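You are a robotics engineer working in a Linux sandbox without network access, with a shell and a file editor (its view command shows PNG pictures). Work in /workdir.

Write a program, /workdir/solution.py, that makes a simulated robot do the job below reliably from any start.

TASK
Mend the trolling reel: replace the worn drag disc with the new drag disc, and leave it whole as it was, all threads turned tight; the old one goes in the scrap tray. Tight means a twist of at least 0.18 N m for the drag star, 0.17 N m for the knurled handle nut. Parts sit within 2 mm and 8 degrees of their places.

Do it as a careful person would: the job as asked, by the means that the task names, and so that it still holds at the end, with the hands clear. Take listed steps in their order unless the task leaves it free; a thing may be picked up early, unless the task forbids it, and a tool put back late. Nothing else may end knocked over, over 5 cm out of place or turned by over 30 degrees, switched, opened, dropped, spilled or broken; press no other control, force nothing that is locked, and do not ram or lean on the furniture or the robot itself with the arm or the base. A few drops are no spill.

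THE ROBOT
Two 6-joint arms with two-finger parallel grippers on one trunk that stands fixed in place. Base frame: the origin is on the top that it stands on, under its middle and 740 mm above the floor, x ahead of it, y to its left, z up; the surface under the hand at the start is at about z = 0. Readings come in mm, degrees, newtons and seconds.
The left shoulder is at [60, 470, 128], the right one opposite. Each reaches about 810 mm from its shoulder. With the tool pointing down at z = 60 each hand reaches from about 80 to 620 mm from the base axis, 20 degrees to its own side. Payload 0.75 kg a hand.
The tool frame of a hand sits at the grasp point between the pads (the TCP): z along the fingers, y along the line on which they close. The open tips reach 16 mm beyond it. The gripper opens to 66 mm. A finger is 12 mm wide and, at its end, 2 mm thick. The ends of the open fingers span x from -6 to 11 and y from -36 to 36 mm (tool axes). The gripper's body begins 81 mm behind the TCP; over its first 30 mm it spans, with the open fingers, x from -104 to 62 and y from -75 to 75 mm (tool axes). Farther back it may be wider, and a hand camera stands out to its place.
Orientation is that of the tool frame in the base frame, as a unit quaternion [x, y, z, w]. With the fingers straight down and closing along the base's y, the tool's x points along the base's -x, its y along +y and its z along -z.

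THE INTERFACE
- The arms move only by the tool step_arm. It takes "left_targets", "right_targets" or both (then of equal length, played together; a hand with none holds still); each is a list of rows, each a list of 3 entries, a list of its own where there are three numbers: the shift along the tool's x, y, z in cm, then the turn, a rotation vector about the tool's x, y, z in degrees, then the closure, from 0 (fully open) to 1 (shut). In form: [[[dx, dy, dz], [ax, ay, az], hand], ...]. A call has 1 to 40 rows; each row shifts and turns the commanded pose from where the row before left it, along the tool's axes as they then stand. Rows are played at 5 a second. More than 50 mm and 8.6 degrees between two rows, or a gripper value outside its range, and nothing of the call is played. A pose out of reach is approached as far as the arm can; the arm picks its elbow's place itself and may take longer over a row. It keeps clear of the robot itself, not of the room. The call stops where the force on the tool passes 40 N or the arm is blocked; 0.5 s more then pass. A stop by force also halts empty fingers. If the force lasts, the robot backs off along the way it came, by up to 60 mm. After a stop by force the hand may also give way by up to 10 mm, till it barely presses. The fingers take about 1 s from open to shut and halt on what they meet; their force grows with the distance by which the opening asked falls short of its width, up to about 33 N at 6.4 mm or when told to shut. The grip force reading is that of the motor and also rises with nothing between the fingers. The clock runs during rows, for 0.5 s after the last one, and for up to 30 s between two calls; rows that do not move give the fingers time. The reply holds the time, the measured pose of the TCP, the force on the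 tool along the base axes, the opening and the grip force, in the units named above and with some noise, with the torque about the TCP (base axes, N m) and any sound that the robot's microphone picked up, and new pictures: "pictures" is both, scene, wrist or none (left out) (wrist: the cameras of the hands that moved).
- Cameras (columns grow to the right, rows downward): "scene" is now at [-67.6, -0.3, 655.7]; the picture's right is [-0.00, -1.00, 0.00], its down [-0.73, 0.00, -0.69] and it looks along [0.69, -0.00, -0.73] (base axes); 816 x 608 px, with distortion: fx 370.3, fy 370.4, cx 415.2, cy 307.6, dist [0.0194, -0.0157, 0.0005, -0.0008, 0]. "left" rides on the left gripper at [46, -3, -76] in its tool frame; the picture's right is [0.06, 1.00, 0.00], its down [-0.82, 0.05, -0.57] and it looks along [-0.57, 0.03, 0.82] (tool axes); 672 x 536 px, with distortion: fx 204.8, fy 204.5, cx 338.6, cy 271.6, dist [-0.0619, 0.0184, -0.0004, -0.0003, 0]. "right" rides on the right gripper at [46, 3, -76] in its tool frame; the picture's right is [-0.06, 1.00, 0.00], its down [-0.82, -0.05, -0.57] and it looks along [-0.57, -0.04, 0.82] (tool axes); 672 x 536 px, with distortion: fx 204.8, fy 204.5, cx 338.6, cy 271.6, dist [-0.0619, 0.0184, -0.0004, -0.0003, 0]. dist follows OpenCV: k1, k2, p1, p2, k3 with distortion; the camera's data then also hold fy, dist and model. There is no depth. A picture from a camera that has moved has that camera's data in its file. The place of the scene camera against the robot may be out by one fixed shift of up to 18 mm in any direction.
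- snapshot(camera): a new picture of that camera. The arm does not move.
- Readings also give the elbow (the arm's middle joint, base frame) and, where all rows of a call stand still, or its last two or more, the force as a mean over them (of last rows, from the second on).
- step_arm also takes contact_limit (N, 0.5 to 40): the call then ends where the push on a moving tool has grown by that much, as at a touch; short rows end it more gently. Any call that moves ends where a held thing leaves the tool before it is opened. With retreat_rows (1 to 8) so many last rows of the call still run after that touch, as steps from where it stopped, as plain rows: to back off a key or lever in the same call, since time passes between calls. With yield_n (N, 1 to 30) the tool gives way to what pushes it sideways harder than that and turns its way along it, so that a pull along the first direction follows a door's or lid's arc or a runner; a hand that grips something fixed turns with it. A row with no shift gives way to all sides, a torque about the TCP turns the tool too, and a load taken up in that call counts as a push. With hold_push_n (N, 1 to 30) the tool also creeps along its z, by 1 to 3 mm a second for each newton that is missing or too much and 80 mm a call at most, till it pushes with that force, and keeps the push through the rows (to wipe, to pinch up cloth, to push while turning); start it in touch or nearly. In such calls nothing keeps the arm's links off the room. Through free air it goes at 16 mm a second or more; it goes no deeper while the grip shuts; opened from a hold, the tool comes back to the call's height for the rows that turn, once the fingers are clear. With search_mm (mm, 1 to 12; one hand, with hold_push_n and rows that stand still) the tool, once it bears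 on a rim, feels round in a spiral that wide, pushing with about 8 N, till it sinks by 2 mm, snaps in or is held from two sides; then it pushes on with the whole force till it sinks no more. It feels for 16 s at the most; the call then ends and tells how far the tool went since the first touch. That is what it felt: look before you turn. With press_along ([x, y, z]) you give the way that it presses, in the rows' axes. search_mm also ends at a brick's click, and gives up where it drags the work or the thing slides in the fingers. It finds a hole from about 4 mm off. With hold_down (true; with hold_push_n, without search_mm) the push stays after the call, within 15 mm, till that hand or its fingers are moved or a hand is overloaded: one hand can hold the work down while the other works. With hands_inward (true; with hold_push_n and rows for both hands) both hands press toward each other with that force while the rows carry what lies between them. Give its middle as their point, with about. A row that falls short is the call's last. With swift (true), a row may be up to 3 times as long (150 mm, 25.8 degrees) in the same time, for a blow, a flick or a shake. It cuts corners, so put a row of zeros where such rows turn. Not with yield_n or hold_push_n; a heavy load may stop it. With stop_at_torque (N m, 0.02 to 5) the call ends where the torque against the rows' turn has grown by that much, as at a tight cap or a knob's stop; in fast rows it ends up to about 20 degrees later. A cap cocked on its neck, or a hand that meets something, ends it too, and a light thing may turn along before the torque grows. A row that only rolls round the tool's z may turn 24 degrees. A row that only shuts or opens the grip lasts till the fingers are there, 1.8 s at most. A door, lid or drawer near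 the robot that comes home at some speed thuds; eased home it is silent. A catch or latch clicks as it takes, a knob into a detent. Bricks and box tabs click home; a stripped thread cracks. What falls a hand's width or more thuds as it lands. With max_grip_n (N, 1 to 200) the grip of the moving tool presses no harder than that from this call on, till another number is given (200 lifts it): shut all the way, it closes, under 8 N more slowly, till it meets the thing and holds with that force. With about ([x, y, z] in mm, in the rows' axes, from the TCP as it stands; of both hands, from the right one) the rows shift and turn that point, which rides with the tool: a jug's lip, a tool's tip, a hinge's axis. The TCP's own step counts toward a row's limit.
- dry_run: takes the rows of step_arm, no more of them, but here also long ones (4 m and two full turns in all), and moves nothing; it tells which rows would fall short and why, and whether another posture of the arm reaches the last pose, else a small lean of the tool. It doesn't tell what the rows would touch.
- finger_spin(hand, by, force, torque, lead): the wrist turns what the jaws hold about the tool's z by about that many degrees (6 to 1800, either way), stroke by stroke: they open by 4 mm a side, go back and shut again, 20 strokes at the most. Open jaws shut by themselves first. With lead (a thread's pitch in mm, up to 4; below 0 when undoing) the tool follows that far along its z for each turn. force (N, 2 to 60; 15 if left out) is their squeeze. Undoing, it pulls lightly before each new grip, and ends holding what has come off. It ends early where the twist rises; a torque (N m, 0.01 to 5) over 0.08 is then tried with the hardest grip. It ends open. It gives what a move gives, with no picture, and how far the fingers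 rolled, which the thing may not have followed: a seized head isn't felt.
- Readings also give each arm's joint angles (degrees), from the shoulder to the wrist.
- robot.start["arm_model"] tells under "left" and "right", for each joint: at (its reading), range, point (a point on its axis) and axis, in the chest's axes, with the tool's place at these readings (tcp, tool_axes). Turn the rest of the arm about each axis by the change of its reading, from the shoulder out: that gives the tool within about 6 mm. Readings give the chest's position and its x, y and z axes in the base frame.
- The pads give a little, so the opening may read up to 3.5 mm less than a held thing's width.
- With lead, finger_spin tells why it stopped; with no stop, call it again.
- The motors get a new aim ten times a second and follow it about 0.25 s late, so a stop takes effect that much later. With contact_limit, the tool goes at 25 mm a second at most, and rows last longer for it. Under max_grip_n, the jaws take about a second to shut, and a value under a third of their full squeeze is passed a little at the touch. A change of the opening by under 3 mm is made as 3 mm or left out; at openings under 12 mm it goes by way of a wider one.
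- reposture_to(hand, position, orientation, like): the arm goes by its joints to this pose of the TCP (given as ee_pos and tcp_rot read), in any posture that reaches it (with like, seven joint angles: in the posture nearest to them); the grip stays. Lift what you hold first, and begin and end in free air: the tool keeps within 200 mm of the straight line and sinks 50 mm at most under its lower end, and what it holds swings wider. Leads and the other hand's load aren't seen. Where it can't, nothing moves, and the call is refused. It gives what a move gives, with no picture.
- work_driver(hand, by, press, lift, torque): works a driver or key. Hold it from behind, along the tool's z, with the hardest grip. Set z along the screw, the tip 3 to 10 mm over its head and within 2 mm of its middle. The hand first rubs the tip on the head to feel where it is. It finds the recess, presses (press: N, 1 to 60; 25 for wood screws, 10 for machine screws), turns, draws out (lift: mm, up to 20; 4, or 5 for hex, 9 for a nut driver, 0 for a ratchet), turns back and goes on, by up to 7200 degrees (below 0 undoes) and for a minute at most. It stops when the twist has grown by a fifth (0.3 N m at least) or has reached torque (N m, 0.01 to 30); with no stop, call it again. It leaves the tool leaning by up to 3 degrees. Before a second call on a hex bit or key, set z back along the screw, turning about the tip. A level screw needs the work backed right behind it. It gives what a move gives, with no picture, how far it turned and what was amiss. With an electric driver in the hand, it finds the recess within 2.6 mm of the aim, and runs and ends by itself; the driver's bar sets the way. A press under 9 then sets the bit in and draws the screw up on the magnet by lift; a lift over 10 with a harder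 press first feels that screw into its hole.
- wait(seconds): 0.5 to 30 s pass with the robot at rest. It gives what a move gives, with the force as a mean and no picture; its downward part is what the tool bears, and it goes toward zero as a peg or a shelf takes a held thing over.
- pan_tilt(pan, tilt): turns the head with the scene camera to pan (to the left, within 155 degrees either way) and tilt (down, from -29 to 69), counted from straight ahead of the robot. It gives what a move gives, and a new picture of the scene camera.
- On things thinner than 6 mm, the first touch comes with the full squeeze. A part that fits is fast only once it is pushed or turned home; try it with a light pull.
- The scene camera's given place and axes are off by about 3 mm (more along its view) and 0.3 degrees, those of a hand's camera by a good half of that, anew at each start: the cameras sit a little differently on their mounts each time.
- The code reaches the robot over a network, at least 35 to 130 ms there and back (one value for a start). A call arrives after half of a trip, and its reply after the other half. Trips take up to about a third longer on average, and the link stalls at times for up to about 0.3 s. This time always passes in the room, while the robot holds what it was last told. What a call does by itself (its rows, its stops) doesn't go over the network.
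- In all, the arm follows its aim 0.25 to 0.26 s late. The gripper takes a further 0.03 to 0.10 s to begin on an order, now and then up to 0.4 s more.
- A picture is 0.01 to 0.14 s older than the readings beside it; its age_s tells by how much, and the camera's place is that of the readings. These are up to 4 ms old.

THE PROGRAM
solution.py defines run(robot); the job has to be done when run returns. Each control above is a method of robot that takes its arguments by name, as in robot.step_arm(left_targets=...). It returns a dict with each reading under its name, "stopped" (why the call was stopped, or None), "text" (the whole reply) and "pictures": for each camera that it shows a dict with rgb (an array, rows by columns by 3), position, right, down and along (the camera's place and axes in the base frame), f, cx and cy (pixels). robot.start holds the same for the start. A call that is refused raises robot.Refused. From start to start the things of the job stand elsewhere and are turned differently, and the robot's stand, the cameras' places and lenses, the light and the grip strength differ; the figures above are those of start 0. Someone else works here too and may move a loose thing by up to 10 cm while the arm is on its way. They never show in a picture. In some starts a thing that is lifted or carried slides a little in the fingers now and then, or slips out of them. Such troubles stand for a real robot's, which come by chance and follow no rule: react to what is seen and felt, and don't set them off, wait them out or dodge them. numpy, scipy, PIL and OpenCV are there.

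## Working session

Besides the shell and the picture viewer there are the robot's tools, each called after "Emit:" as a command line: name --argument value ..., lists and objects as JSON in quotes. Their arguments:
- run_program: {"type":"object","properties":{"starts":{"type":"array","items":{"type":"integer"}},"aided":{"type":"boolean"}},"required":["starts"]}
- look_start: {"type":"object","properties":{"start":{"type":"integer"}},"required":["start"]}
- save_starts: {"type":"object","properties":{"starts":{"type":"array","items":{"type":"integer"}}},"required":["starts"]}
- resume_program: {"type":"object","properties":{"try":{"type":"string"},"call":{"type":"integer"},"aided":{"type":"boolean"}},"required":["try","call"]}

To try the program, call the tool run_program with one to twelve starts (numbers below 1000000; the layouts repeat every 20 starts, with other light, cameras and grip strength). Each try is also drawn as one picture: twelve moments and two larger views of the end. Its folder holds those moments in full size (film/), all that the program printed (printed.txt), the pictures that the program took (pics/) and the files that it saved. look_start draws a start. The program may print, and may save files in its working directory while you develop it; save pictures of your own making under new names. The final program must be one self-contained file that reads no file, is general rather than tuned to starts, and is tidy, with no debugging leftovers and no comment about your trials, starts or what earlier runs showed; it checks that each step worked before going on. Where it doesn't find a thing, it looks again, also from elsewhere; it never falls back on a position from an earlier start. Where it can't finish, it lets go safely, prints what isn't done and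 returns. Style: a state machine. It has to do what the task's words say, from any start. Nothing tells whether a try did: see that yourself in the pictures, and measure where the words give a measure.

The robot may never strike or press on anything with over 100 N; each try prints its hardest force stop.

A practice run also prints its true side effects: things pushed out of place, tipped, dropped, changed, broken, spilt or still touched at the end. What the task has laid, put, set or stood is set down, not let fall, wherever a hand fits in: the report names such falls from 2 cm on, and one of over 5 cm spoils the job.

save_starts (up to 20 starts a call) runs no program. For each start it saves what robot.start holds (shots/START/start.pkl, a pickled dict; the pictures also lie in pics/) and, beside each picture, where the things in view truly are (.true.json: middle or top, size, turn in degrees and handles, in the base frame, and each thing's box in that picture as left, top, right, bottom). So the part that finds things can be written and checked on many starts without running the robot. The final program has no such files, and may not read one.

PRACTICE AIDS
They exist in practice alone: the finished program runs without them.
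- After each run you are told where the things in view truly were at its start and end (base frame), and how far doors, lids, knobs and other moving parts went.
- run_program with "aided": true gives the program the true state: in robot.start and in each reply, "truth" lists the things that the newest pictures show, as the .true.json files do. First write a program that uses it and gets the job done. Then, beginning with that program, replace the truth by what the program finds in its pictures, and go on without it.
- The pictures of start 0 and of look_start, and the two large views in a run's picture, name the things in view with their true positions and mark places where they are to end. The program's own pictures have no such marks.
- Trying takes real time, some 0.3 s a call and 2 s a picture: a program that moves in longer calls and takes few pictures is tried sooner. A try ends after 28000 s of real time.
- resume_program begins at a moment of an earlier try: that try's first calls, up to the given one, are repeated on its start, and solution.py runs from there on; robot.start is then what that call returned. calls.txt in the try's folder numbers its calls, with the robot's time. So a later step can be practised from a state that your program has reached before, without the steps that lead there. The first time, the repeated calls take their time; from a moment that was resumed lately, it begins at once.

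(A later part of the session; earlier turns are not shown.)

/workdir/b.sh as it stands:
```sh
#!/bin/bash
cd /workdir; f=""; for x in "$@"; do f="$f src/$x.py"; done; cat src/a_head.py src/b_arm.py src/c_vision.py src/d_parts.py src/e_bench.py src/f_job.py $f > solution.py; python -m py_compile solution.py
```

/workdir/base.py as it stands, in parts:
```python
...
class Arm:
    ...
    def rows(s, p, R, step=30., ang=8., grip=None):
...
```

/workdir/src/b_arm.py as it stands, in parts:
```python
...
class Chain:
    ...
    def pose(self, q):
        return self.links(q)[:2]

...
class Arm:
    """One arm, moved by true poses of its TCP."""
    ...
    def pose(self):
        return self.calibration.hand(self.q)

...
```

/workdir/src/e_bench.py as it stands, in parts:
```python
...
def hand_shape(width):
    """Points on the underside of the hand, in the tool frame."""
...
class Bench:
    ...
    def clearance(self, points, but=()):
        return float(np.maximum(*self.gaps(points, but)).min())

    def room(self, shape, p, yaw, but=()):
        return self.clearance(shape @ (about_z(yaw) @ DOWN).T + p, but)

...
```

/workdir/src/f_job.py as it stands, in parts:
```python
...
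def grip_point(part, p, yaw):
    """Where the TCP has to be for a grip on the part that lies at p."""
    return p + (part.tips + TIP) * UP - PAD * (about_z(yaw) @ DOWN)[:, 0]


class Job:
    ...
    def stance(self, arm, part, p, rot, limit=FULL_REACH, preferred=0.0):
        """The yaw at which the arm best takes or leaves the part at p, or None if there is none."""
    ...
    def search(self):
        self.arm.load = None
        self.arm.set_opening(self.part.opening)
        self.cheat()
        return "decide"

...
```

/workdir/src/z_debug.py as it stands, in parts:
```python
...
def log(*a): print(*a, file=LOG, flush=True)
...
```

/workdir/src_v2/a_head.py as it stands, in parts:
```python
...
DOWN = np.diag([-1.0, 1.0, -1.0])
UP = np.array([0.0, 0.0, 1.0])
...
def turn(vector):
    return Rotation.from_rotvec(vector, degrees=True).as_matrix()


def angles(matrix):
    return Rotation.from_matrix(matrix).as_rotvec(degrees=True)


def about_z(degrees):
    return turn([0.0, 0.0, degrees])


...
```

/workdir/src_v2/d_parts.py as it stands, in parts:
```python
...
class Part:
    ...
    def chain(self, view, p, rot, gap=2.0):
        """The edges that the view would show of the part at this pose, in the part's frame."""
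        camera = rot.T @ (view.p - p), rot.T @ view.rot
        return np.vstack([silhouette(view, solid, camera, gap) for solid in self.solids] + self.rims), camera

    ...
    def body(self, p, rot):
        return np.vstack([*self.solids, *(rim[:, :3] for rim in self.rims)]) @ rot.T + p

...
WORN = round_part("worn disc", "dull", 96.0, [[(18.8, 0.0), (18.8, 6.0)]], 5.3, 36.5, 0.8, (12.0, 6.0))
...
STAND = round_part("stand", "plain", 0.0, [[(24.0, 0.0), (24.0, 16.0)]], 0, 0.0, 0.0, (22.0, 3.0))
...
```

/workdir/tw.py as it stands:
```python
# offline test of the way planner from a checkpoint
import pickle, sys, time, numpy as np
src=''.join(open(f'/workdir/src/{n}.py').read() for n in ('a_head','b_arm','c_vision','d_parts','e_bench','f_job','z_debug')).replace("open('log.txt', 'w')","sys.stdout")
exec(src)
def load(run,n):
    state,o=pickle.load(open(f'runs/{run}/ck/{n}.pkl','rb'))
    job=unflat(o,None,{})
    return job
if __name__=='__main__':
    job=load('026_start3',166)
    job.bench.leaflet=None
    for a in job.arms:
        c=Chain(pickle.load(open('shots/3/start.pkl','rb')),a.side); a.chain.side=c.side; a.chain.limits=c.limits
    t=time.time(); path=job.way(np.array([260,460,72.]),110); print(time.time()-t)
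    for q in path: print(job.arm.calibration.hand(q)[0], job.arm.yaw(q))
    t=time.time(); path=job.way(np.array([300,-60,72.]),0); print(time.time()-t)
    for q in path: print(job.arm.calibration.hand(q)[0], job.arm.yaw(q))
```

```bash
cd /workdir && cat > t1.py <<'EOF'
from tw import *
import glob
n=max(int(f.split('/')[-1][:-4]) for f in glob.glob('runs/028_start1/ck/*'))
job=load('028_start1',n); b=job.bench; print(b.reel.foot, b.lying[STAND][0])
for y in range(10,-101,-10):
    row=''
    for x in range(190,400,10):
        spot=np.array([x,y,0.]); o=np.vstack([WORN.body(spot,np.eye(3))[::3]*[1,1,0],spot])
        c=b.clearance(o)
        ys=[job.stance(a,WORN,spot,np.eye(3)) for a in job.arms]
        row+=' '+('#' if c<8 else 'L' if ys[0] is None else 'R' if ys[1] is None else '%d'%min(9,b.room(hand_shape(WORN.opening),grip_point(WORN,spot,ys[0]),ys[0])))
    print('%4d'%y,row)
EOF
python t1.py; grep -v "^    reel #" runs/028_start7/log.txt | grep -A14 "fetch drag star" | cut -c1-200 | head -16; sed -n '108,113p' runs/028_start10/log.txt | cut -c1-200;  sed -n '35,39p' runs/028_start13/log.txt | cut -c1-200; grep -B4 CHEAT runs/028_start10/log.txt | cut -c1-200
```

```text
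[254.4  55.    0. ] [215.  -77.9   0. ]
  10  # # # # # # # # # # # # # # # # # # # # #
   0  # # # # # # # # # # # # # # # # # # # # #
 -10  # # # # # # # # # # # # # # # # # # # # #
 -20  # # # # # # # # # # # # # # # # # # # # #
 -30  # # # # # # # # # # # # # # # # # # # # #
 -40  # # # # # # # # # # # # # # # # # # # # L
 -50  # # # # # # # # # # # # # # L L L L L L L
 -60  # # # # # # # # # # # # # L L L L L L L L
 -70  # # # # # # # # 2 2 L L L L L L L L L L L
 -80  # # # # # # # # L L L L L L L L L L L L L
 -90  # # # # # # # # L L L L L L L L L L L L L
-100  # # # # # # # # L L L L L L L L L L L L L
== fetch drag star [left] call 540 t 756
    locate #80 drag star r 20 at [227.1 425.7  -0.1] off [ 0.1 -1.6 -0.1] rot [ -0.    0.1 -10.9] 0.47 | 0.65 true [225.4 424 0] yaw 19 tilt 0
    TEXT 544 ["left hand out of reach, approached as far as the arm can: row 2 (row 2: the arm would meet the robot's body; short by 10.0 mm and 0.0 degrees)"]
    locate #81 drag star r 20 at [226.7 427.5  -2.1] off [-0.4  1.8 -2.1] rot [ -0.3  -0.1 -11.5] 0.56 | 0.68 true [225.4 424 0] yaw 19 tilt 0
    TEXT 546 ["left hand out of reach, approached as far as the arm can: row 1 (row 1: the arm would meet the robot's body; short by 12.0 mm and 1.0 degrees)"]
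    TEXT 547 ["left hand out of reach, approached as far as the arm can: row 1 (row 1: the arm would meet the robot's body; short by 33.0 mm and 1.0 degrees)"]
    TEXT 548 ["left hand out of reach, approached as far as the arm can: row 1 (row 1: the arm would meet the robot's body; short by 33.0 mm and 1.0 degrees)"]
    TEXT 549 ["left hand out of reach, approached as far as the arm can: row 1 (row 1: the arm would meet the robot's body; short by 32.0 mm and 1.0 degrees)"]
    TEXT 550 ["left hand out of reach, approached as far as the arm can: row 1 (row 1: the arm would meet the robot's body; short by 9.0 mm and 1.0 degrees)"]
    TEXT 551 ["left hand out of reach, approached as far as the arm can: row 1 (row 1: the arm would meet the robot's body; short by 5.0 mm and 1.0 degrees)"]
    TEXT 552 ["left hand out of reach, approached as far as the arm can: row 1 (row 1: the arm would meet the robot's body; short by 6.0 mm and 0.0 degrees)"]
    TEXT 553 ["left hand out of reach, approached as far as the arm can: row 1 (row 1: the arm would meet the robot's body; short by 8.0 mm and 1.0 degrees)"]
    TEXT 554 ["left hand out of reach, approached as far as the arm can: row 1 (row 1: the arm would meet the robot's body; short by 7.0 mm and 1.0 degrees)"]
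    TEXT 555 ["left hand out of reach, approached as far as the arm can: row 1 (row 1: the arm would meet the robot's body; short by 8.0 mm and 1.0 degrees)"]
    TEXT 556 ["left hand out of reach, approached as far as the arm can: row 1 (row 1: the arm would meet the robot's body; short by 9.0 mm and 1.0 degrees)"]
== park pressure plate [left] call 267 t 396
    locate #36 pressure plate r 12 at [209.6 469.7  52.3] off [ 1.1  0.1 -0.5] rot [-0.4  1.2 -0. ] 0.73 | 0.90 true [208.4 467 52] yaw -91 tilt 1
    hold [ 2.   0.1 20.4] [0.2 0.8 0.2]
    TEXT 274 ['stops so far: 1, the hardest at 40 N', 'stopped in row 4 (left hand): the force on the tool passed its limit at 40 N (the readings are from after the stop); the commanded pose is now th
  bear above -0.8 err [-1.4 -2.5 -0.8] p [210.6 469.5  19.6] lean [-0.3 -0.1] yaw -0.1 w 16.6 f [-10.5  -1.2  37.6] tw -0.01 STOP
    TEXT 275 ['stops so far: 1, the hardest at 40 N']
    locate #9 handle nut r 12 at [255.4 441.8  54.1] off [-0.2  0.5 -0.1] rot [-0.9  0.8  0. ] 0.83 | 1.00 true [254.4 437 52] yaw -19 tilt 1
    hold [ 1.7  0.  20.5] [   0.4    0.4 -107. ]
    TEXT 101 ['stops so far: 1, the hardest at 42 N', 'stopped in row 4 (left hand): the force on the tool passed its limit at 42 N (the readings are from after the stop); the commanded pose is now th
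  bear above -3.2 err [ 0.3 -2.1 -3.2] p [259.8 445.6  17.3] lean [ 0.1 -0.5] yaw 107.1 w 23.8 f [-10.8   0.2  37.4] tw -0.05 STOP
    TEXT 102 ['stops so far: 1, the hardest at 42 N']
    TEXT 476 ['stops so far: 1, the hardest at 40 N']
    locate #73 spacer sleeve r 20 NONE | true [201.4 330 0] yaw -89 tilt 0
    TEXT 478 ['stops so far: 1, the hardest at 40 N']
    reel #74 at [-15.3 179.4 218. ] innov [-1.4  2.   3.8] [ 0.1 -0.2  0. ] sd 1.4
  CHEAT {'name': 'spacer sleeve', 'centre': [220.0, 328.0, 6.0], 'size': [18.0, 17.0, 12.0], 'yaw': -89.0, 'tilt': 0, 'foot_top_z': [0.0, 12.0]} reel [300. 150.   0.]
```

```bash
cd /workdir && cat > an21.py <<'EOF'
import glob,re,sys,numpy as np,collections
D=collections.defaultdict(list)
for f in sorted(sum((glob.glob(f'runs/{p}*/log.txt') for p in sys.argv[1:]),[])):
    state=''
    for l in open(f):
        if l.startswith('=='): state=l.split()[1]
        m=re.match(r'\s+locate #\d+ (.*) r 12 (NONE|at \[(.*?)\] off \[(.*?)\] rot \[(.*?)\]).*true \[(.*?)\] yaw (\S+) tilt (\S+)',l)
        if m:
            if m[2]=='NONE': print(f,state,l.strip()[:120]); continue
            at,off,rot,tr=[np.array(m[k].split(),float) for k in (3,4,5,6)]
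            D[m[1],state if state in('put_on',) else 'other'].append(np.r_[off,at-tr,float(m[8])])
            if abs(off).max()>3 or float(m[8])>3: print(f[5:-8],state,m[1],off,'tilt',m[8])
np.set_printoptions(precision=1,suppress=True,linewidth=200)
for k,v in sorted(D.items()):
    v=np.array(v); print(k,len(v),'off',v[:,:3].mean(0),v[:,:3].std(0),'vs truth',v[:,3:6].mean(0),v[:,3:6].std(0))
EOF
python an21.py 023 026 028
```

```text
026_start4 put_on handle nut [-1.7  1.  -3.4] tilt 1
runs/026_start6/log.txt put_on locate #88 crank r 12 NONE 0.51 | 0.27 true [298.4 161 176] yaw -90 tilt 1
026_start9 fetch worn disc [-5.1 -0.1  0.2] tilt 0
028_start10 park spacer sleeve [ 2.   0.2 -3.1] tilt 0
028_start10 put_on handle nut [ 0.4 -1.5  3.3] tilt 1
028_start11 put_on handle nut [ 0.  -1.5  3.3] tilt 1
028_start2 fetch handle nut [-0.3  1.3 -3.2] tilt 0
028_start2 put_on handle nut [ 0.2 -1.2  3.4] tilt 1
('crank', 'other') 31 off [ 0.   0.1 -0.3] [0.3 0.5 0.8] vs truth [1.  1.9 1.7] [1.4 0.6 1.1]
('crank', 'put_on') 9 off [-0.3 -0.1 -0.2] [0.5 0.5 0.8] vs truth [0.4 0.2 0.4] [0.4 0.2 0.5]
('drag star', 'other') 30 off [-0.2 -0.3 -0.2] [0.5 0.5 0.9] vs truth [1.1 2.3 1.7] [1.4 0.8 1.2]
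('drag star', 'put_on') 12 off [ 0.1 -0.7  0.5] [0.3 0.7 0.9] vs truth [ 0.8 -0.6  1. ] [0.4 0.6 1. ]
('gear cover', 'other') 31 off [ 1.   0.2 -1.2] [0.6 0.4 0.7] vs truth [ 1.5  1.6 -0.2] [1.2 0.9 1.2]
('gear cover', 'put_on') 13 off [-0.4 -0.1  0.3] [0.2 0.1 0.3] vs truth [ 0.4  0.  -0.4] [0.3 0.4 0.6]
('handle nut', 'other') 30 off [0.1 0.4 0.2] [0.5 0.4 1.1] vs truth [1.  2.4 1.5] [1.4 1.3 1.6]
('handle nut', 'put_on') 9 off [-0.2 -0.4  0.7] [0.6 0.8 2.1] vs truth [0.4 0.3 0.2] [0.7 0.4 0.9]
('new disc', 'other') 23 off [-0.1 -0.   0.2] [0.4 0.1 0.7] vs truth [ 1.  -1.   0.3] [1.1 0.9 0.7]
('new disc', 'put_on') 14 off [-0.7  0.   1.3] [0.2 0.1 0.4] vs truth [-0.1 -0.1  1.6] [0.5 0.3 0.4]
('pressure plate', 'other') 31 off [0.2 0.  0.5] [0.8 0.2 0.8] vs truth [0.6 2.1 1.8] [1.6 1.  1.2]
('pressure plate', 'put_on') 13 off [-0.7 -0.2  1.3] [0.5 0.1 0.8] vs truth [-0.1  0.   1.5] [0.5 0.4 0.8]
('spacer sleeve', 'other') 31 off [ 1.   0.1 -2. ] [0.9 0.2 0.6] vs truth [ 2.1  1.3 -1.1] [1.1 0.6 0.8]
('spacer sleeve', 'put_on') 13 off [-0.6 -0.1  0.8] [0.3 0.1 0.7] vs truth [ 0.9  0.  -0.8] [0.4 0.4 0.7]
('spring stack', 'other') 31 off [ 0.7  0.2 -0.7] [0.6 0.5 0.6] vs truth [ 1.2  1.  -0.1] [1.1 0.9 0.9]
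('spring stack', 'put_on') 13 off [-1.2 -0.1  1.7] [0.4 0.1 0.5] vs truth [ 0.  -0.   1.2] [0.3 0.2 0.5]
('worn disc', 'other') 49 off [ 0.5 -0.1 -0.7] [1.1 0.4 0.8] vs truth [ 1.8 -1.4 -0.2] [1.3 1.  1.4]
```

```bash
cd /workdir && cat > src/x13.py <<'EOF'

import re
def run(robot):
    out = open('log.txt', 'w')
    arm = Arm(robot, 'left')
    def rows_for(poses):
        p0, r0 = arm.chain.pose(arm.q); rows = []
        for p1, r1 in poses:
            rows.append([(r0.T @ (p1 - p0) / 10).tolist(), angles(r0.T @ r1).tolist(), 0.0]); p0, r0 = p1, r1
        return rows
    foot = np.array([60., 470, 0])
    for b in (0, -40):
        u = about_z(b)[:, 0]
        for pitch in (0, 40, -40):
            for z in (16, 50, 120, 200):
                if pitch and z > 50: continue
                line = []
                for yaw in range(-150, 151, 30):
                    R = about_z(yaw + b) @ turn([0, pitch, 0]) @ DOWN
                    rs = list(range(340, 60, -10))
                    poses = [(foot + 350 * u + 200 * UP, about_z((yaw + b) / 2) @ DOWN), (foot + 350 * u + 100 * UP, about_z(yaw + b) @ DOWN)] + [(foot + r * u + z * UP, R) for r in rs]
                    r = robot.dry_run(left_targets=rows_for(poses))
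                    m = re.search(r"\(row (\d+): (the arm would meet|joint \d|.{12})", r['text'])
                    line.append('%4s%s' % (rs[max(0, int(m[1]) - 3)], m[2][-1] if 'joint' in m[2] else ' ') if m else '   - ')
                print('b', b, 'pitch %3d z %3d' % (pitch, z), *line, file=out, flush=True)
EOF
./b.sh x13
```

```text
(no output)
```

Emit:
run_program --starts '[0]' --aided true

```text
start 0: the program ran to its end; ended at 14 s after 176 calls; force stops 0; side effects: none; picture: runs/029_start0/film.png
truly, at the start (base frame, mm): new drag disc middle [262.0, 64.0, 19.0], turned -88.0 degrees; drag spring stack middle [300.0, 200.0, 118.0], turned -90.0 degrees; crank handle middle [300.0, 200.0, 160.0], turned -90.0 degrees; gear cover middle [300.0, 200.0, 99.0], turned -90.0 degrees; drag star middle [300.0, 200.0, 138.0], turned -90.0 degrees; knurled handle nut middle [300.0, 200.0, 160.0], turned -90.0 degrees; scrap tray top [372.0, -72.0, 4.0], turned -106.0 degrees; white stand middle [262.0, 64.0, 8.0], turned -88.0 degrees; leaflet middle [613.0, 183.0, 133.0], turned -98.0 degrees
truly, at the end (base frame, mm): new drag disc middle [262.0, 64.0, 19.0], turned -88.0 degrees; drag spring stack middle [300.0, 200.0, 118.0], turned -90.0 degrees; crank handle middle [300.0, 200.0, 160.0], turned -90.0 degrees; gear cover middle [300.0, 200.0, 99.0], turned -90.0 degrees; drag star middle [300.0, 200.0, 138.0], turned -90.0 degrees; knurled handle nut middle [300.0, 200.0, 160.0], turned -90.0 degrees; scrap tray top [372.0, -72.0, 4.0], turned -106.0 degrees; white stand middle [262.0, 64.0, 8.0], turned -88.0 degrees; leaflet middle [613.0, 183.0, 133.0], turned -98.0 degrees
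```

```bash
cd /workdir && cut -c1-200 runs/029_start0/log.txt
```

```text
b 0 pitch   0 z  16  150   160   160   160   150   130   150   160   160   160   150 
b 0 pitch   0 z  50  150   160   160   160   140   120   140   160   160   160   140 
b 0 pitch   0 z 120   70    80    90    90    80     -    80    90    90    90    70 
b 0 pitch   0 z 200    -     -     -     -     -     -     -     -     -     -     - 
b 0 pitch  40 z  16  240   200   170   140   120   100   130   150   180   210   240 
b 0 pitch  40 z  50  240   180   160   140   130   120   130   150   160   180   240 
b 0 pitch -40 z  16  120   150   180   200   200   200   200   200   170   140   120 
b 0 pitch -40 z  50  130   150   160   180   190   200   190   180   160   140   130 
b -40 pitch   0 z  16  150   170   170   170   150   120   150   170   170   170   150 
b -40 pitch   0 z  50  140   160   160   160   140   120   140   160   160   160   140 
b -40 pitch   0 z 120   70    80    90    90    80     -    80    90    90    90    70 
b -40 pitch   0 z 200    -     -     -     -     -     -     -     -     -     -     - 
b -40 pitch  40 z  16  220   200   170   140   120   100   120   150   170   210   230 
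b -40 pitch  40 z  50  220   200   160   150   130   120   140   150   160   180   230 
b -40 pitch -40 z  16  120   150   170   200   200   210   200   200   170   140   120 
b -40 pitch -40 z  50  130   150   160   180   190   210   190   200   160   140   130 
```

```bash
cd /workdir && ls && wc -l src/*.py && cat b.sh r.sh lg.sh && cat src/a_head.py
```

```text
__pycache__
an1.py
an10.py
an11.py
an12.py
an13.py
an2.py
an20.py
an21.py
an3.py
an4.py
an5.py
an6.py
an7.py
an8.py
an9.py
b.sh
base.py
cam.py
e1.py
e2.py
ed.py
fit0.pkl
fit0.py
kin.py
lg.sh
mont.py
pics
r.sh
runs
sh.py
shots
solution.py
src
src_v1
src_v2
start0
t1.py
tw.py
v
v_layouts.txt
    54 src/a_head.py
   381 src/b_arm.py
   339 src/c_vision.py
   159 src/d_parts.py
    82 src/e_bench.py
   562 src/f_job.py
    24 src/x1.py
    17 src/x10.py
     7 src/x11.py
    25 src/x12.py
    25 src/x13.py
    20 src/x2.py
    41 src/x3.py
    13 src/x4.py
    25 src/x5.py
    25 src/x6.py
    26 src/x7.py
     9 src/x8.py
    14 src/x9.py
    68 src/x_common.py
     1 src/y_cfg.py
   112 src/z_debug.py
  2029 total
#!/bin/bash
cd /workdir; f=""; for x in "$@"; do f="$f src/$x.py"; done; cat src/a_head.py src/b_arm.py src/c_vision.py src/d_parts.py src/e_bench.py src/f_job.py $f > solution.py; python -m py_compile solution.py
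#!/bin/bash
# usage: r.sh run call [state] [stop-expression] [extra files]
cd /workdir
echo "CFG.update(resume=('$1', $2), state=${3:-None}, stop=lambda job, name: ${4:-False})" > src/y_cfg.py
./b.sh z_debug y_cfg "${@:5}"
#!/bin/bash
# usage: lg.sh run [tail lines]
grep -v '^  File\|^    [~^ ]*$\|^Traceback\|^    [a-zA-Z].*(.*)$\|^<run_path' /workdir/runs/$1/log.txt | tail -${2:-30} | cut -c1-${3:-200}
import cv2
import numpy as np
from scipy.spatial.transform import Rotation

DOWN = np.diag([-1.0, 1.0, -1.0])
UP = np.array([0.0, 0.0, 1.0])
TIP = 16.0
PAD = 3.0
FULL_OPENING = 66.0


class Trouble(Exception):
    """A step did not work."""


class Dropped(Exception):
    """The part has left the fingers."""


def turn(vector):
    return Rotation.from_rotvec(vector, degrees=True).as_matrix()


def angles(matrix):
    return Rotation.from_matrix(matrix).as_rotvec(degrees=True)


def about_z(degrees):
    return turn([0.0, 0.0, degrees])


def wrap(degrees, period=360.0):
    return (degrees + period / 2) % period - period / 2


def yaw_of(hand):
    """Turn of a hand about the vertical, counted from DOWN."""
    return float(np.degrees(np.arctan2(-hand[0, 1], hand[1, 1])))


def lever(arm):
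    """How the end of a lever shifts for each degree that it is turned about x, y and z."""
    return np.cross(np.eye(3), arm).T * np.pi / 180


def square_up(matrix):
    u, _, v = np.linalg.svd(matrix)
    return u @ v


def length(vector):
    return float(np.linalg.norm(vector))
```

```bash
cd /workdir && cat src/b_arm.py
```

```text
# ---------------------------------------------------------------- the arm

JOINTS = [0, 1, 3, 4, 5, 6]
WAIST, STRAIGHT = 75.0, 0.99


class Chain:
    """The arm's nominal geometry."""

    def __init__(self, start, side):
        model = start["arm_model"][side]
        chest = np.array(start["chest position"])
        chest[:2] = np.where(abs(chest[:2]) < 1, 0, chest[:2])
        self.home = np.array(model["at"])[JOINTS]
        self.side = 1 if side == "left" else -1
        self.limits = np.array(model["range"])[JOINTS] + [3, -3]
        self.limits[0] = np.clip(self.limits[0], -WAIST, WAIST)
        self.points = np.array(model["point"])[JOINTS] + chest
        axes = np.array(model["axis"])[JOINTS]
        self.axes = axes / np.linalg.norm(axes, axis=1)[:, None]
        self.tcp = np.array(model["tcp"]) + chest
        self.tool = square_up(np.array(model["tool_axes"]).T)

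    def links(self, q):
        turns = turn(self.axes * (q - self.home)[:, None])
        rot, shift = np.eye(3), np.zeros(3)
        points, axes = np.empty((6, 3)), np.empty((6, 3))
        for i in range(6):
            points[i], axes[i] = rot @ self.points[i] + shift, rot @ self.axes[i]
            rot = rot @ turns[i]
            shift = points[i] - rot @ self.points[i]
        return rot @ self.tcp + shift, rot @ self.tool, points, axes

    def pose(self, q):
        return self.links(q)[:2]

    def jacobian(self, q):
        p, _, points, axes = self.links(q)
        return np.vstack([np.cross(axes, p - points).T * np.pi / 180, axes.T])

    def weight(self, q):
        """Gravity's torque on shoulder and elbow, about a usual value."""
        p, _, points, axes = self.links(q)
        middles = np.array([0.35 * points[1] + 0.65 * points[2], (points[2] + points[4]) / 2, (points[4] + p) / 2])
        loads = np.outer([7.8e-3, 7.4e-3, 7.1e-3], -UP)
        return np.array([np.cross(middles - points[1], loads).sum(0) @ axes[1] - 5.5,
                         np.cross(middles[1:] - points[2], loads[1:]).sum(0) @ axes[2] - 3.4])

    def stretch(self, wrist):
        """How straight the arm is with its wrist at that point: 1 at the end of its reach."""
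        return length(wrist - self.points[1]) / np.linalg.norm(np.diff(self.points[[1, 2, 4]], axis=0), axis=1).sum()

    def solve(self, p, rot, q, pose=None):
        """Joint angles near q that give the pose, or None."""
        q = np.array(q, float)
        for _ in range(40):
            p_now, rot_now = (pose or self.pose)(q)
            error = np.r_[p - p_now, angles(rot @ rot_now.T)]
            if abs(error).max() < 0.01:
                return q
            step = np.linalg.lstsq(self.jacobian(q), error, rcond=1e-6)[0]
            q += step * min(1.0, 15.0 / abs(step).max())
        return None


class Calibration:
    """Where hand and camera truly are for given joint readings, learnt from views of the reel and from touch.

    Terms: turn and shift of the arm's foot, joint offsets, joint gains, sag of shoulder and elbow,
    shift and turn of the camera on its mount, and how far red and wood spread in its pictures.
    """

    SPREAD = np.r_[0.8, 0.8, 2.0, 15, 15, 3, 2.5, 1.0, 1.0, 2.5, 2.5, 3.0, [0.4] * 6, 0.15, 0.2,
                   [1.8] * 3, [0.2] * 3, 0.4, 0.4]
    UNMODELLED = np.array([0.3, 0.3, 0.4, 0.08, 0.08, 0.06])

    def __init__(self, chain, mount):
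        self.chain, self.mount = chain, mount
        self.terms = np.r_[np.zeros(len(self.SPREAD) - 2), -0.3, -0.3]
        self.prior, self.spread = self.terms.copy(), self.SPREAD.copy()
        self.views, self.touches, self.shifts = [], [], []
        self.anchors, self.weights = np.zeros((0, 3)), np.zeros((0, 6))

    def _hand(self, q):
        x = self.terms
        true_q = q + x[6:12] + x[12:18] * (q - self.chain.home) / 57.3
        true_q[1:3] += x[18:20] * self.chain.weight(q)
        p, rot = self.chain.pose(true_q)
        foot, lean = self.chain.points[0], turn(x[:3])
        return foot + x[3:6] + lean @ (p - foot), lean @ rot

    def _kernel(self, a, b):
        return np.exp(-((a[:, None] - b[None]) ** 2).sum(-1) / (2 * 90.0 ** 2))

    def hand(self, q):
        p, rot = self._hand(q)
        rest = self._kernel(p[None], self.anchors)[0] @ self.weights
        return p + rest[:3], turn(rest[3:]) @ rot

    def mounted(self):
        return self.mount[0] + self.terms[20:23], turn(self.terms[23:26]) @ self.mount[1]

    def camera(self, q):
        p, rot = self.hand(q)
        offset, tilt = self.mounted()
        return p + rot @ offset, rot @ tilt

    def add_fingers(self, view, width):
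        """Take in where a picture shows the open fingers, which tells how the camera sits."""
        shift = camera_shift(view, self.mount, width)
        if shift is not None:
            self.shifts.append(shift)
            self.prior[20:23] = self.terms[20:23] = np.median(self.shifts, axis=0)
            self.spread[20:23] = 0.3, 0.25, 0.9

    def add_view(self, q, camera_p, camera_rot, covariance, spill):
        """Take in a camera pose; covariance is that of the hand's shift and turn, spill their change with the colours'."""
        rot = camera_rot @ self.mount[1].T
        offset = rot @ self.mount[0]
        optics = np.hstack([np.vstack([rot, np.zeros((3, 3))]), np.vstack([lever(-offset) @ rot, rot]), -spill])
        twins = [i for i, view in enumerate(self.views) if abs(view[0] - q).max() < 4]
        if len(twins) > 1:
            del self.views[twins[0]]
        self.views = self.views[-45:] + [(q.copy(), camera_p - offset, rot, covariance, optics)]
        self._update()

    def add_touch(self, q, height):
        """Take in the TCP's true height."""
        p, rot = self.hand(q)
        self.touches.append((q.copy(), np.r_[p[:2], height], rot, np.diag([50, 50, 0.15, 20, 20, 20]) ** 2, np.zeros((6, 8))))
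        self._update()

    def _update(self):
        sights = self.touches + self.views
        n = len(sights)
        self.anchors = np.array([self._hand(sight[0])[0] for sight in sights])
        field = np.kron(self._kernel(self.anchors, self.anchors), np.diag(self.UNMODELLED ** 2))
        trust = np.ones(n)
        for _ in range(2 if n < 4 else 1):
            misses, slopes = zip(*(self._linearise(*sight) for sight in sights))
            slope = np.vstack(slopes)
            gap = np.concatenate(misses) + slope @ (self.terms - self.prior)
            for _ in range(4):
                total = field + (slope * self.spread ** 2) @ slope.T
                for i, sight in enumerate(sights):
                    total[6 * i:6 * i + 6, 6 * i:6 * i + 6] += sight[3] / trust[i]
                alpha = np.linalg.solve(total, gap)
                scores = np.array([a @ sight[3] @ a / t ** 2 for a, sight, t in zip(alpha.reshape(n, 6), sights, trust)])
                trust = np.minimum(1.0, 10.0 / np.maximum(scores, 1e-6))
            self.terms = self.prior + self.spread ** 2 * (slope.T @ alpha)
        self.weights = alpha.reshape(n, 6) * self.UNMODELLED ** 2

    def _linearise(self, q, seen_p, seen_rot, _, optics):
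        p, rot = self._hand(q)
        jac = self.chain.jacobian(q + self.terms[6:12])
        miss = np.r_[seen_p - p, angles(seen_rot @ rot.T)] - optics @ self.terms[20:]
        return miss, np.hstack([np.vstack([lever(p - self.chain.points[0]), np.eye(3)]), np.eye(6, 3),
                                jac, jac * (q - self.chain.home) / 57.3, jac[:, 1:3] * self.chain.weight(q), optics])


class Friction:
    """Per joint: reading = command + bias + sag * load - slack * direction, learnt as the arm moves."""

    def __init__(self):
        self.x = np.array([[0, 0.22, 0], [0.45, 0.58, 0.2], [0, 0.47, 0], [0, 0.3, 0], [0, 0.2, 0], [0, 0.36, 0]])
        self.cov = np.array([np.diag([0.3, 0.08, 0.06]) ** 2 for _ in range(6)])
        self.cov[[0, 3, 4, 5], 2, 2] = 0

    @staticmethod
    def _rows(load, direction):
        return np.c_[np.ones(6), -direction, [0, load[0], load[1], 0, 0, 0]]

    def lag(self, load, direction):
        return (self._rows(load, direction) * self.x).sum(1)

    def learn(self, load, direction, lag, moved):
        rows = self._rows(load, direction)
        for j in range(6):
            self.cov[j, 0, 0] += 0.03 ** 2
            surprise = lag[j] - rows[j] @ self.x[j]
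            if moved[j] or surprise * direction[j] < 0:
                gain = self.cov[j] @ rows[j] / (rows[j] @ self.cov[j] @ rows[j] + 0.1 ** 2)
                self.x[j] += gain * surprise
                self.cov[j] -= np.outer(gain, rows[j] @ self.cov[j])
        self.x[:, 1] = np.clip(self.x[:, 1], 0.05, 1.2)

    def doubt(self):
        self.cov[:, 0, 0] += 0.4 ** 2


class Arm:
    """One arm, moved by true poses of its TCP."""

    def __init__(self, robot, side):
        self.robot, self.side = robot, side
        self.chain = Chain(robot.start, side)
        self.friction = Friction()
        self.closure = 1 - robot.start[side + "_gripper_width"] / FULL_OPENING
        self.closure = min(1.0, max(0.0, self.closure))
        self.load = self.hold = None
        self.idle_twists, self.sounds = [], []
        self.read(robot.start)
        self.command = self.q.copy()
        self.heading = np.zeros(6)
        p, rot = self.chain.pose(self.q)
        picture = robot.start["pictures"].get(side) or robot.snapshot(camera=side)["pictures"][side]
        view = View(picture)
        self.calibration = Calibration(self.chain, (rot.T @ (view.p - p), rot.T @ view.rot))

    def read(self, reply):
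        self.reply = reply
        rough = np.array(reply[self.side + "_joint angles"])[JOINTS]
        p, rot = self.chain.pose(rough)
        read_rot = Rotation.from_quat(reply[self.side + "_tcp_rot"]).as_matrix()
        error = np.r_[np.array(reply[self.side + "_ee_pos"]) - p, angles(read_rot @ rot.T), np.zeros(6)]
        scale = np.r_[[10.0] * 3, [20.0] * 3, [25.0] * 6]
        system = np.vstack([self.chain.jacobian(rough), np.eye(6)]) * scale[:, None]
        self.q = rough + np.linalg.lstsq(system, error * scale, rcond=None)[0]
        self.width = reply[self.side + "_gripper_width"]
        self.force = np.array(reply.get(self.side + "_mean force", reply[self.side + "_wrist_force"]))
        self.twist = float(np.array(reply[self.side + "_moment"]) @ read_rot[:, 2])

    def pose(self):
        return self.calibration.hand(self.q)

    def bearing(self, p):
        reach = p - self.chain.points[0]
        return float(np.degrees(np.arctan2(reach[1], reach[0])))

    def stretch(self, p):
        """How straight the arm is with the tool pointing down at p; above 1 where the waist does not get there."""
        foot, x = self.chain.points[0], self.calibration.terms
        wrist = foot + (p + UP * length(self.chain.tcp - self.chain.points[4]) - foot - x[3:6]) @ turn(x[:3])
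        return self.chain.stretch(wrist) + (abs(self.bearing(wrist) * self.chain.axes[0, 2] - x[6]) > WAIST - 0.7)

    def within_reach(self, p, stretch=0.97):
        """The point itself, or one near it at its height that the hand gets to."""
        p = np.array(p, float)
        for _ in range(60):
            if self.stretch(p) > stretch:
                toward = (self.chain.points[0] - p) * [1, 1, 0] if abs(self.bearing(p)) < WAIST - 6 else [1, self.chain.side, 0]
                p += 4 * np.array(toward) / length(toward)
        return p

    def yaw_range(self, p):
        """The least and the greatest yaw that the wrist's roll allows with the hand at p."""
        return self.bearing(p) - 160.0, self.bearing(p) + 160.0

    def joints_for(self, p, rot, near=None):
        q = self.chain.solve(np.asarray(p, float), rot, self.q if near is None else near, self.calibration.hand)
        if q is None or (q < self.chain.limits[:, 0]).any() or (q > self.chain.limits[:, 1]).any():
            return None
        return q if self.chain.stretch(self.chain.links(q)[2][4]) < STRAIGHT else None

    def rebase(self):
        """After a call that moved the command by itself: take it to lie where the arm is."""
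        self.heading = np.zeros(6)
        self.command = self.q - self.friction.lag(self.chain.weight(self.q), self.heading)
        self.friction.doubt()

    def play(self, commands, still=0, **options):
        """Run joint commands as rows of step_arm; tells whether all were run to the end."""
        rows = []
        for command in commands:
            (p0, rot0), (p1, rot1) = self.chain.pose(self.command), self.chain.pose(command)
            swing = angles(rot0.T @ rot1)
            n = int(max(1, np.ceil(length(p1 - p0) / 48), np.ceil(length(swing) / 8.4)))
            for i in range(n):
                shift = (rot0 @ turn(swing * i / n)).T @ (p1 - p0) / n
                rows.append([(shift / 10).tolist(), (swing / n).tolist(), self.closure])
            self.command = command
        rows += [[[0, 0, 0], [0, 0, 0], self.closure]] * still
        while rows:
            batch, rows = rows[:40], rows[40:]
            if not self.step(batch, **options):
                return False
        return True

    def step(self, rows, **options):
        self.read(self.robot.step_arm(**{self.side + "_targets": rows}, **options))
        self.sounds += [line for line in self.reply["text"].splitlines() if line.startswith("heard")]
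        done = not (self.reply["stopped"] or any("out of reach" in key for key in self.reply))
        if not done:
            self.rebase()
        if self.load and self.width < self.load.width - 4:
            raise Dropped
        return done

    def line(self, points, speed=150.0, spin=40.0):
        """Joint angles, one set a row, along straight lines through poses given as (position, yaw or matrix)."""
        p0, rot0 = self.pose()
        q, path = self.q, []
        for p1, rot1 in points:
            p1 = np.asarray(p1, float)
            if np.isscalar(rot1):
                sweep, rot1 = rot1 - self.yaw(q), about_z(rot1) @ DOWN
            else:
                sweep = wrap(yaw_of(rot1) - yaw_of(rot0))
            lean = angles(rot0.T @ about_z(-sweep) @ rot1)
            n = int(max(1, np.ceil(length(p1 - p0) * 5 / speed), np.ceil((abs(sweep) + length(lean)) * 5 / spin)))
            for f in np.arange(1, n + 1) / n:
                q = self.joints_for(p0 + f * (p1 - p0), about_z(f * sweep) @ rot0 @ turn(f * lean), q)
                if q is None:
                    return None
                path.append(q)
            p0, rot0 = p1, rot1
        return path

    def yaw(self, q=None):
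        """The hand's yaw, not wrapped: it follows the wrist's roll through its whole range."""
        q = self.q if q is None else q
        _, _, points, axes = self.chain.links(q)
        reach = points[4] - points[0]
        rough = np.degrees(np.arctan2(reach[1], reach[0])) + q[5] * np.sign(axes[5, 2])
        return rough + wrap(yaw_of(self.calibration.hand(q)[1]) - rough)

    def follow(self, path, free=True, still=1, **options):
        before, last, commands = self.q, self.q, []
        for q in path:
            self.heading = np.where(abs(q - last) > 0.02, np.sign(q - last), self.heading * (last is not before))
            commands.append(q - self.friction.lag(self.chain.weight(q), self.heading))
            last = q
        heading = self.heading
        done = self.play(commands, still, **options)
        if done and free:
            recent = path[-4] if len(path) > 3 else before
            moved = ((self.q - recent) * heading > 0.12) & ((path[-1] - recent) * heading > 0)
            self.friction.learn(self.chain.weight(self.q), heading, self.q - self.command, moved)
        return done

    def move(self, *points, speed=150.0, spin=40.0, **options):
        path = self.line(points, speed, spin)
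        if path is None:
            raise Trouble("a pose is out of the %s arm's reach" % self.side)
        return self.follow(path, **options)

    def settle(self, p, yaw, within=0.4, tries=4, height=1.0):
        """Close in on a pose in free air; the last bit is made up by the waist and the wrist."""
        rot = about_z(yaw) @ DOWN if np.isscalar(yaw) else yaw
        for _ in range(tries):
            p_now, rot_now = self.pose()
            error = np.r_[p - p_now, angles(rot @ rot_now.T)]
            if length(error[:2]) < within and abs(error[2]) < height and length(error[3:5]) < 0.8 and abs(error[5]) < 1:
                return True
            scale = np.array([10, 10, 2.5 / height, 4, 4, 2])
            system = np.vstack([self.chain.jacobian(self.q) * scale[:, None], np.diag([0.5, 5, 4, 3, 0.5, 0.5])])
            step = np.linalg.lstsq(system, np.r_[error * scale, np.zeros(6)], rcond=None)[0]
            self.follow([self.q + np.where(abs(step) > 0.025, step, 0)])
        return False

    def roll(self, degrees, rise=0.0, step=23.0, still=0, **options):
        """Turn the hand about the middle of its pads (above zero: anticlockwise from above) while it rises."""
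        n = int(max(1, np.ceil(abs(degrees) / step)))
        rows = [[[0, 0, -rise / n / 10], [0, 0, -degrees / n], self.closure]] * n
        rows += [[[0, 0, 0], [0, 0, 0], self.closure]] * still
        p, rot = self.chain.pose(self.command)
        turned = rot @ about_z(-degrees)
        near = self.command + np.r_[np.zeros(5), degrees * np.sign(self.chain.links(self.q)[3][5, 2])]
        self.command = self.chain.solve(p - rot[:, 2] * rise + (rot - turned)[:, 0] * PAD, turned, near)
        done = self.step(rows, about=[PAD, 0, 0], **options)
        if not self.load and abs(degrees) > 90:
            self.idle_twists.append(abs(self.twist))
        return done

    def set_opening(self, width, **options):
        self.closure = float(np.clip(1 - width / FULL_OPENING, 0, 1))
        self.play([], still=2, **options)

    def held(self):
        """The pose of the part in the fingers."""
        p, rot = self.pose()
        return p + rot @ self.hold[0], rot @ self.hold[1]

    def picture(self):
        reply = self.robot.snapshot(camera=self.side)
        view = View(reply["pictures"][self.side])
        view.p, view.rot = self.calibration.camera(self.q)
        hide_fingers(view, self.calibration.mounted(), self.width)
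        return view
```

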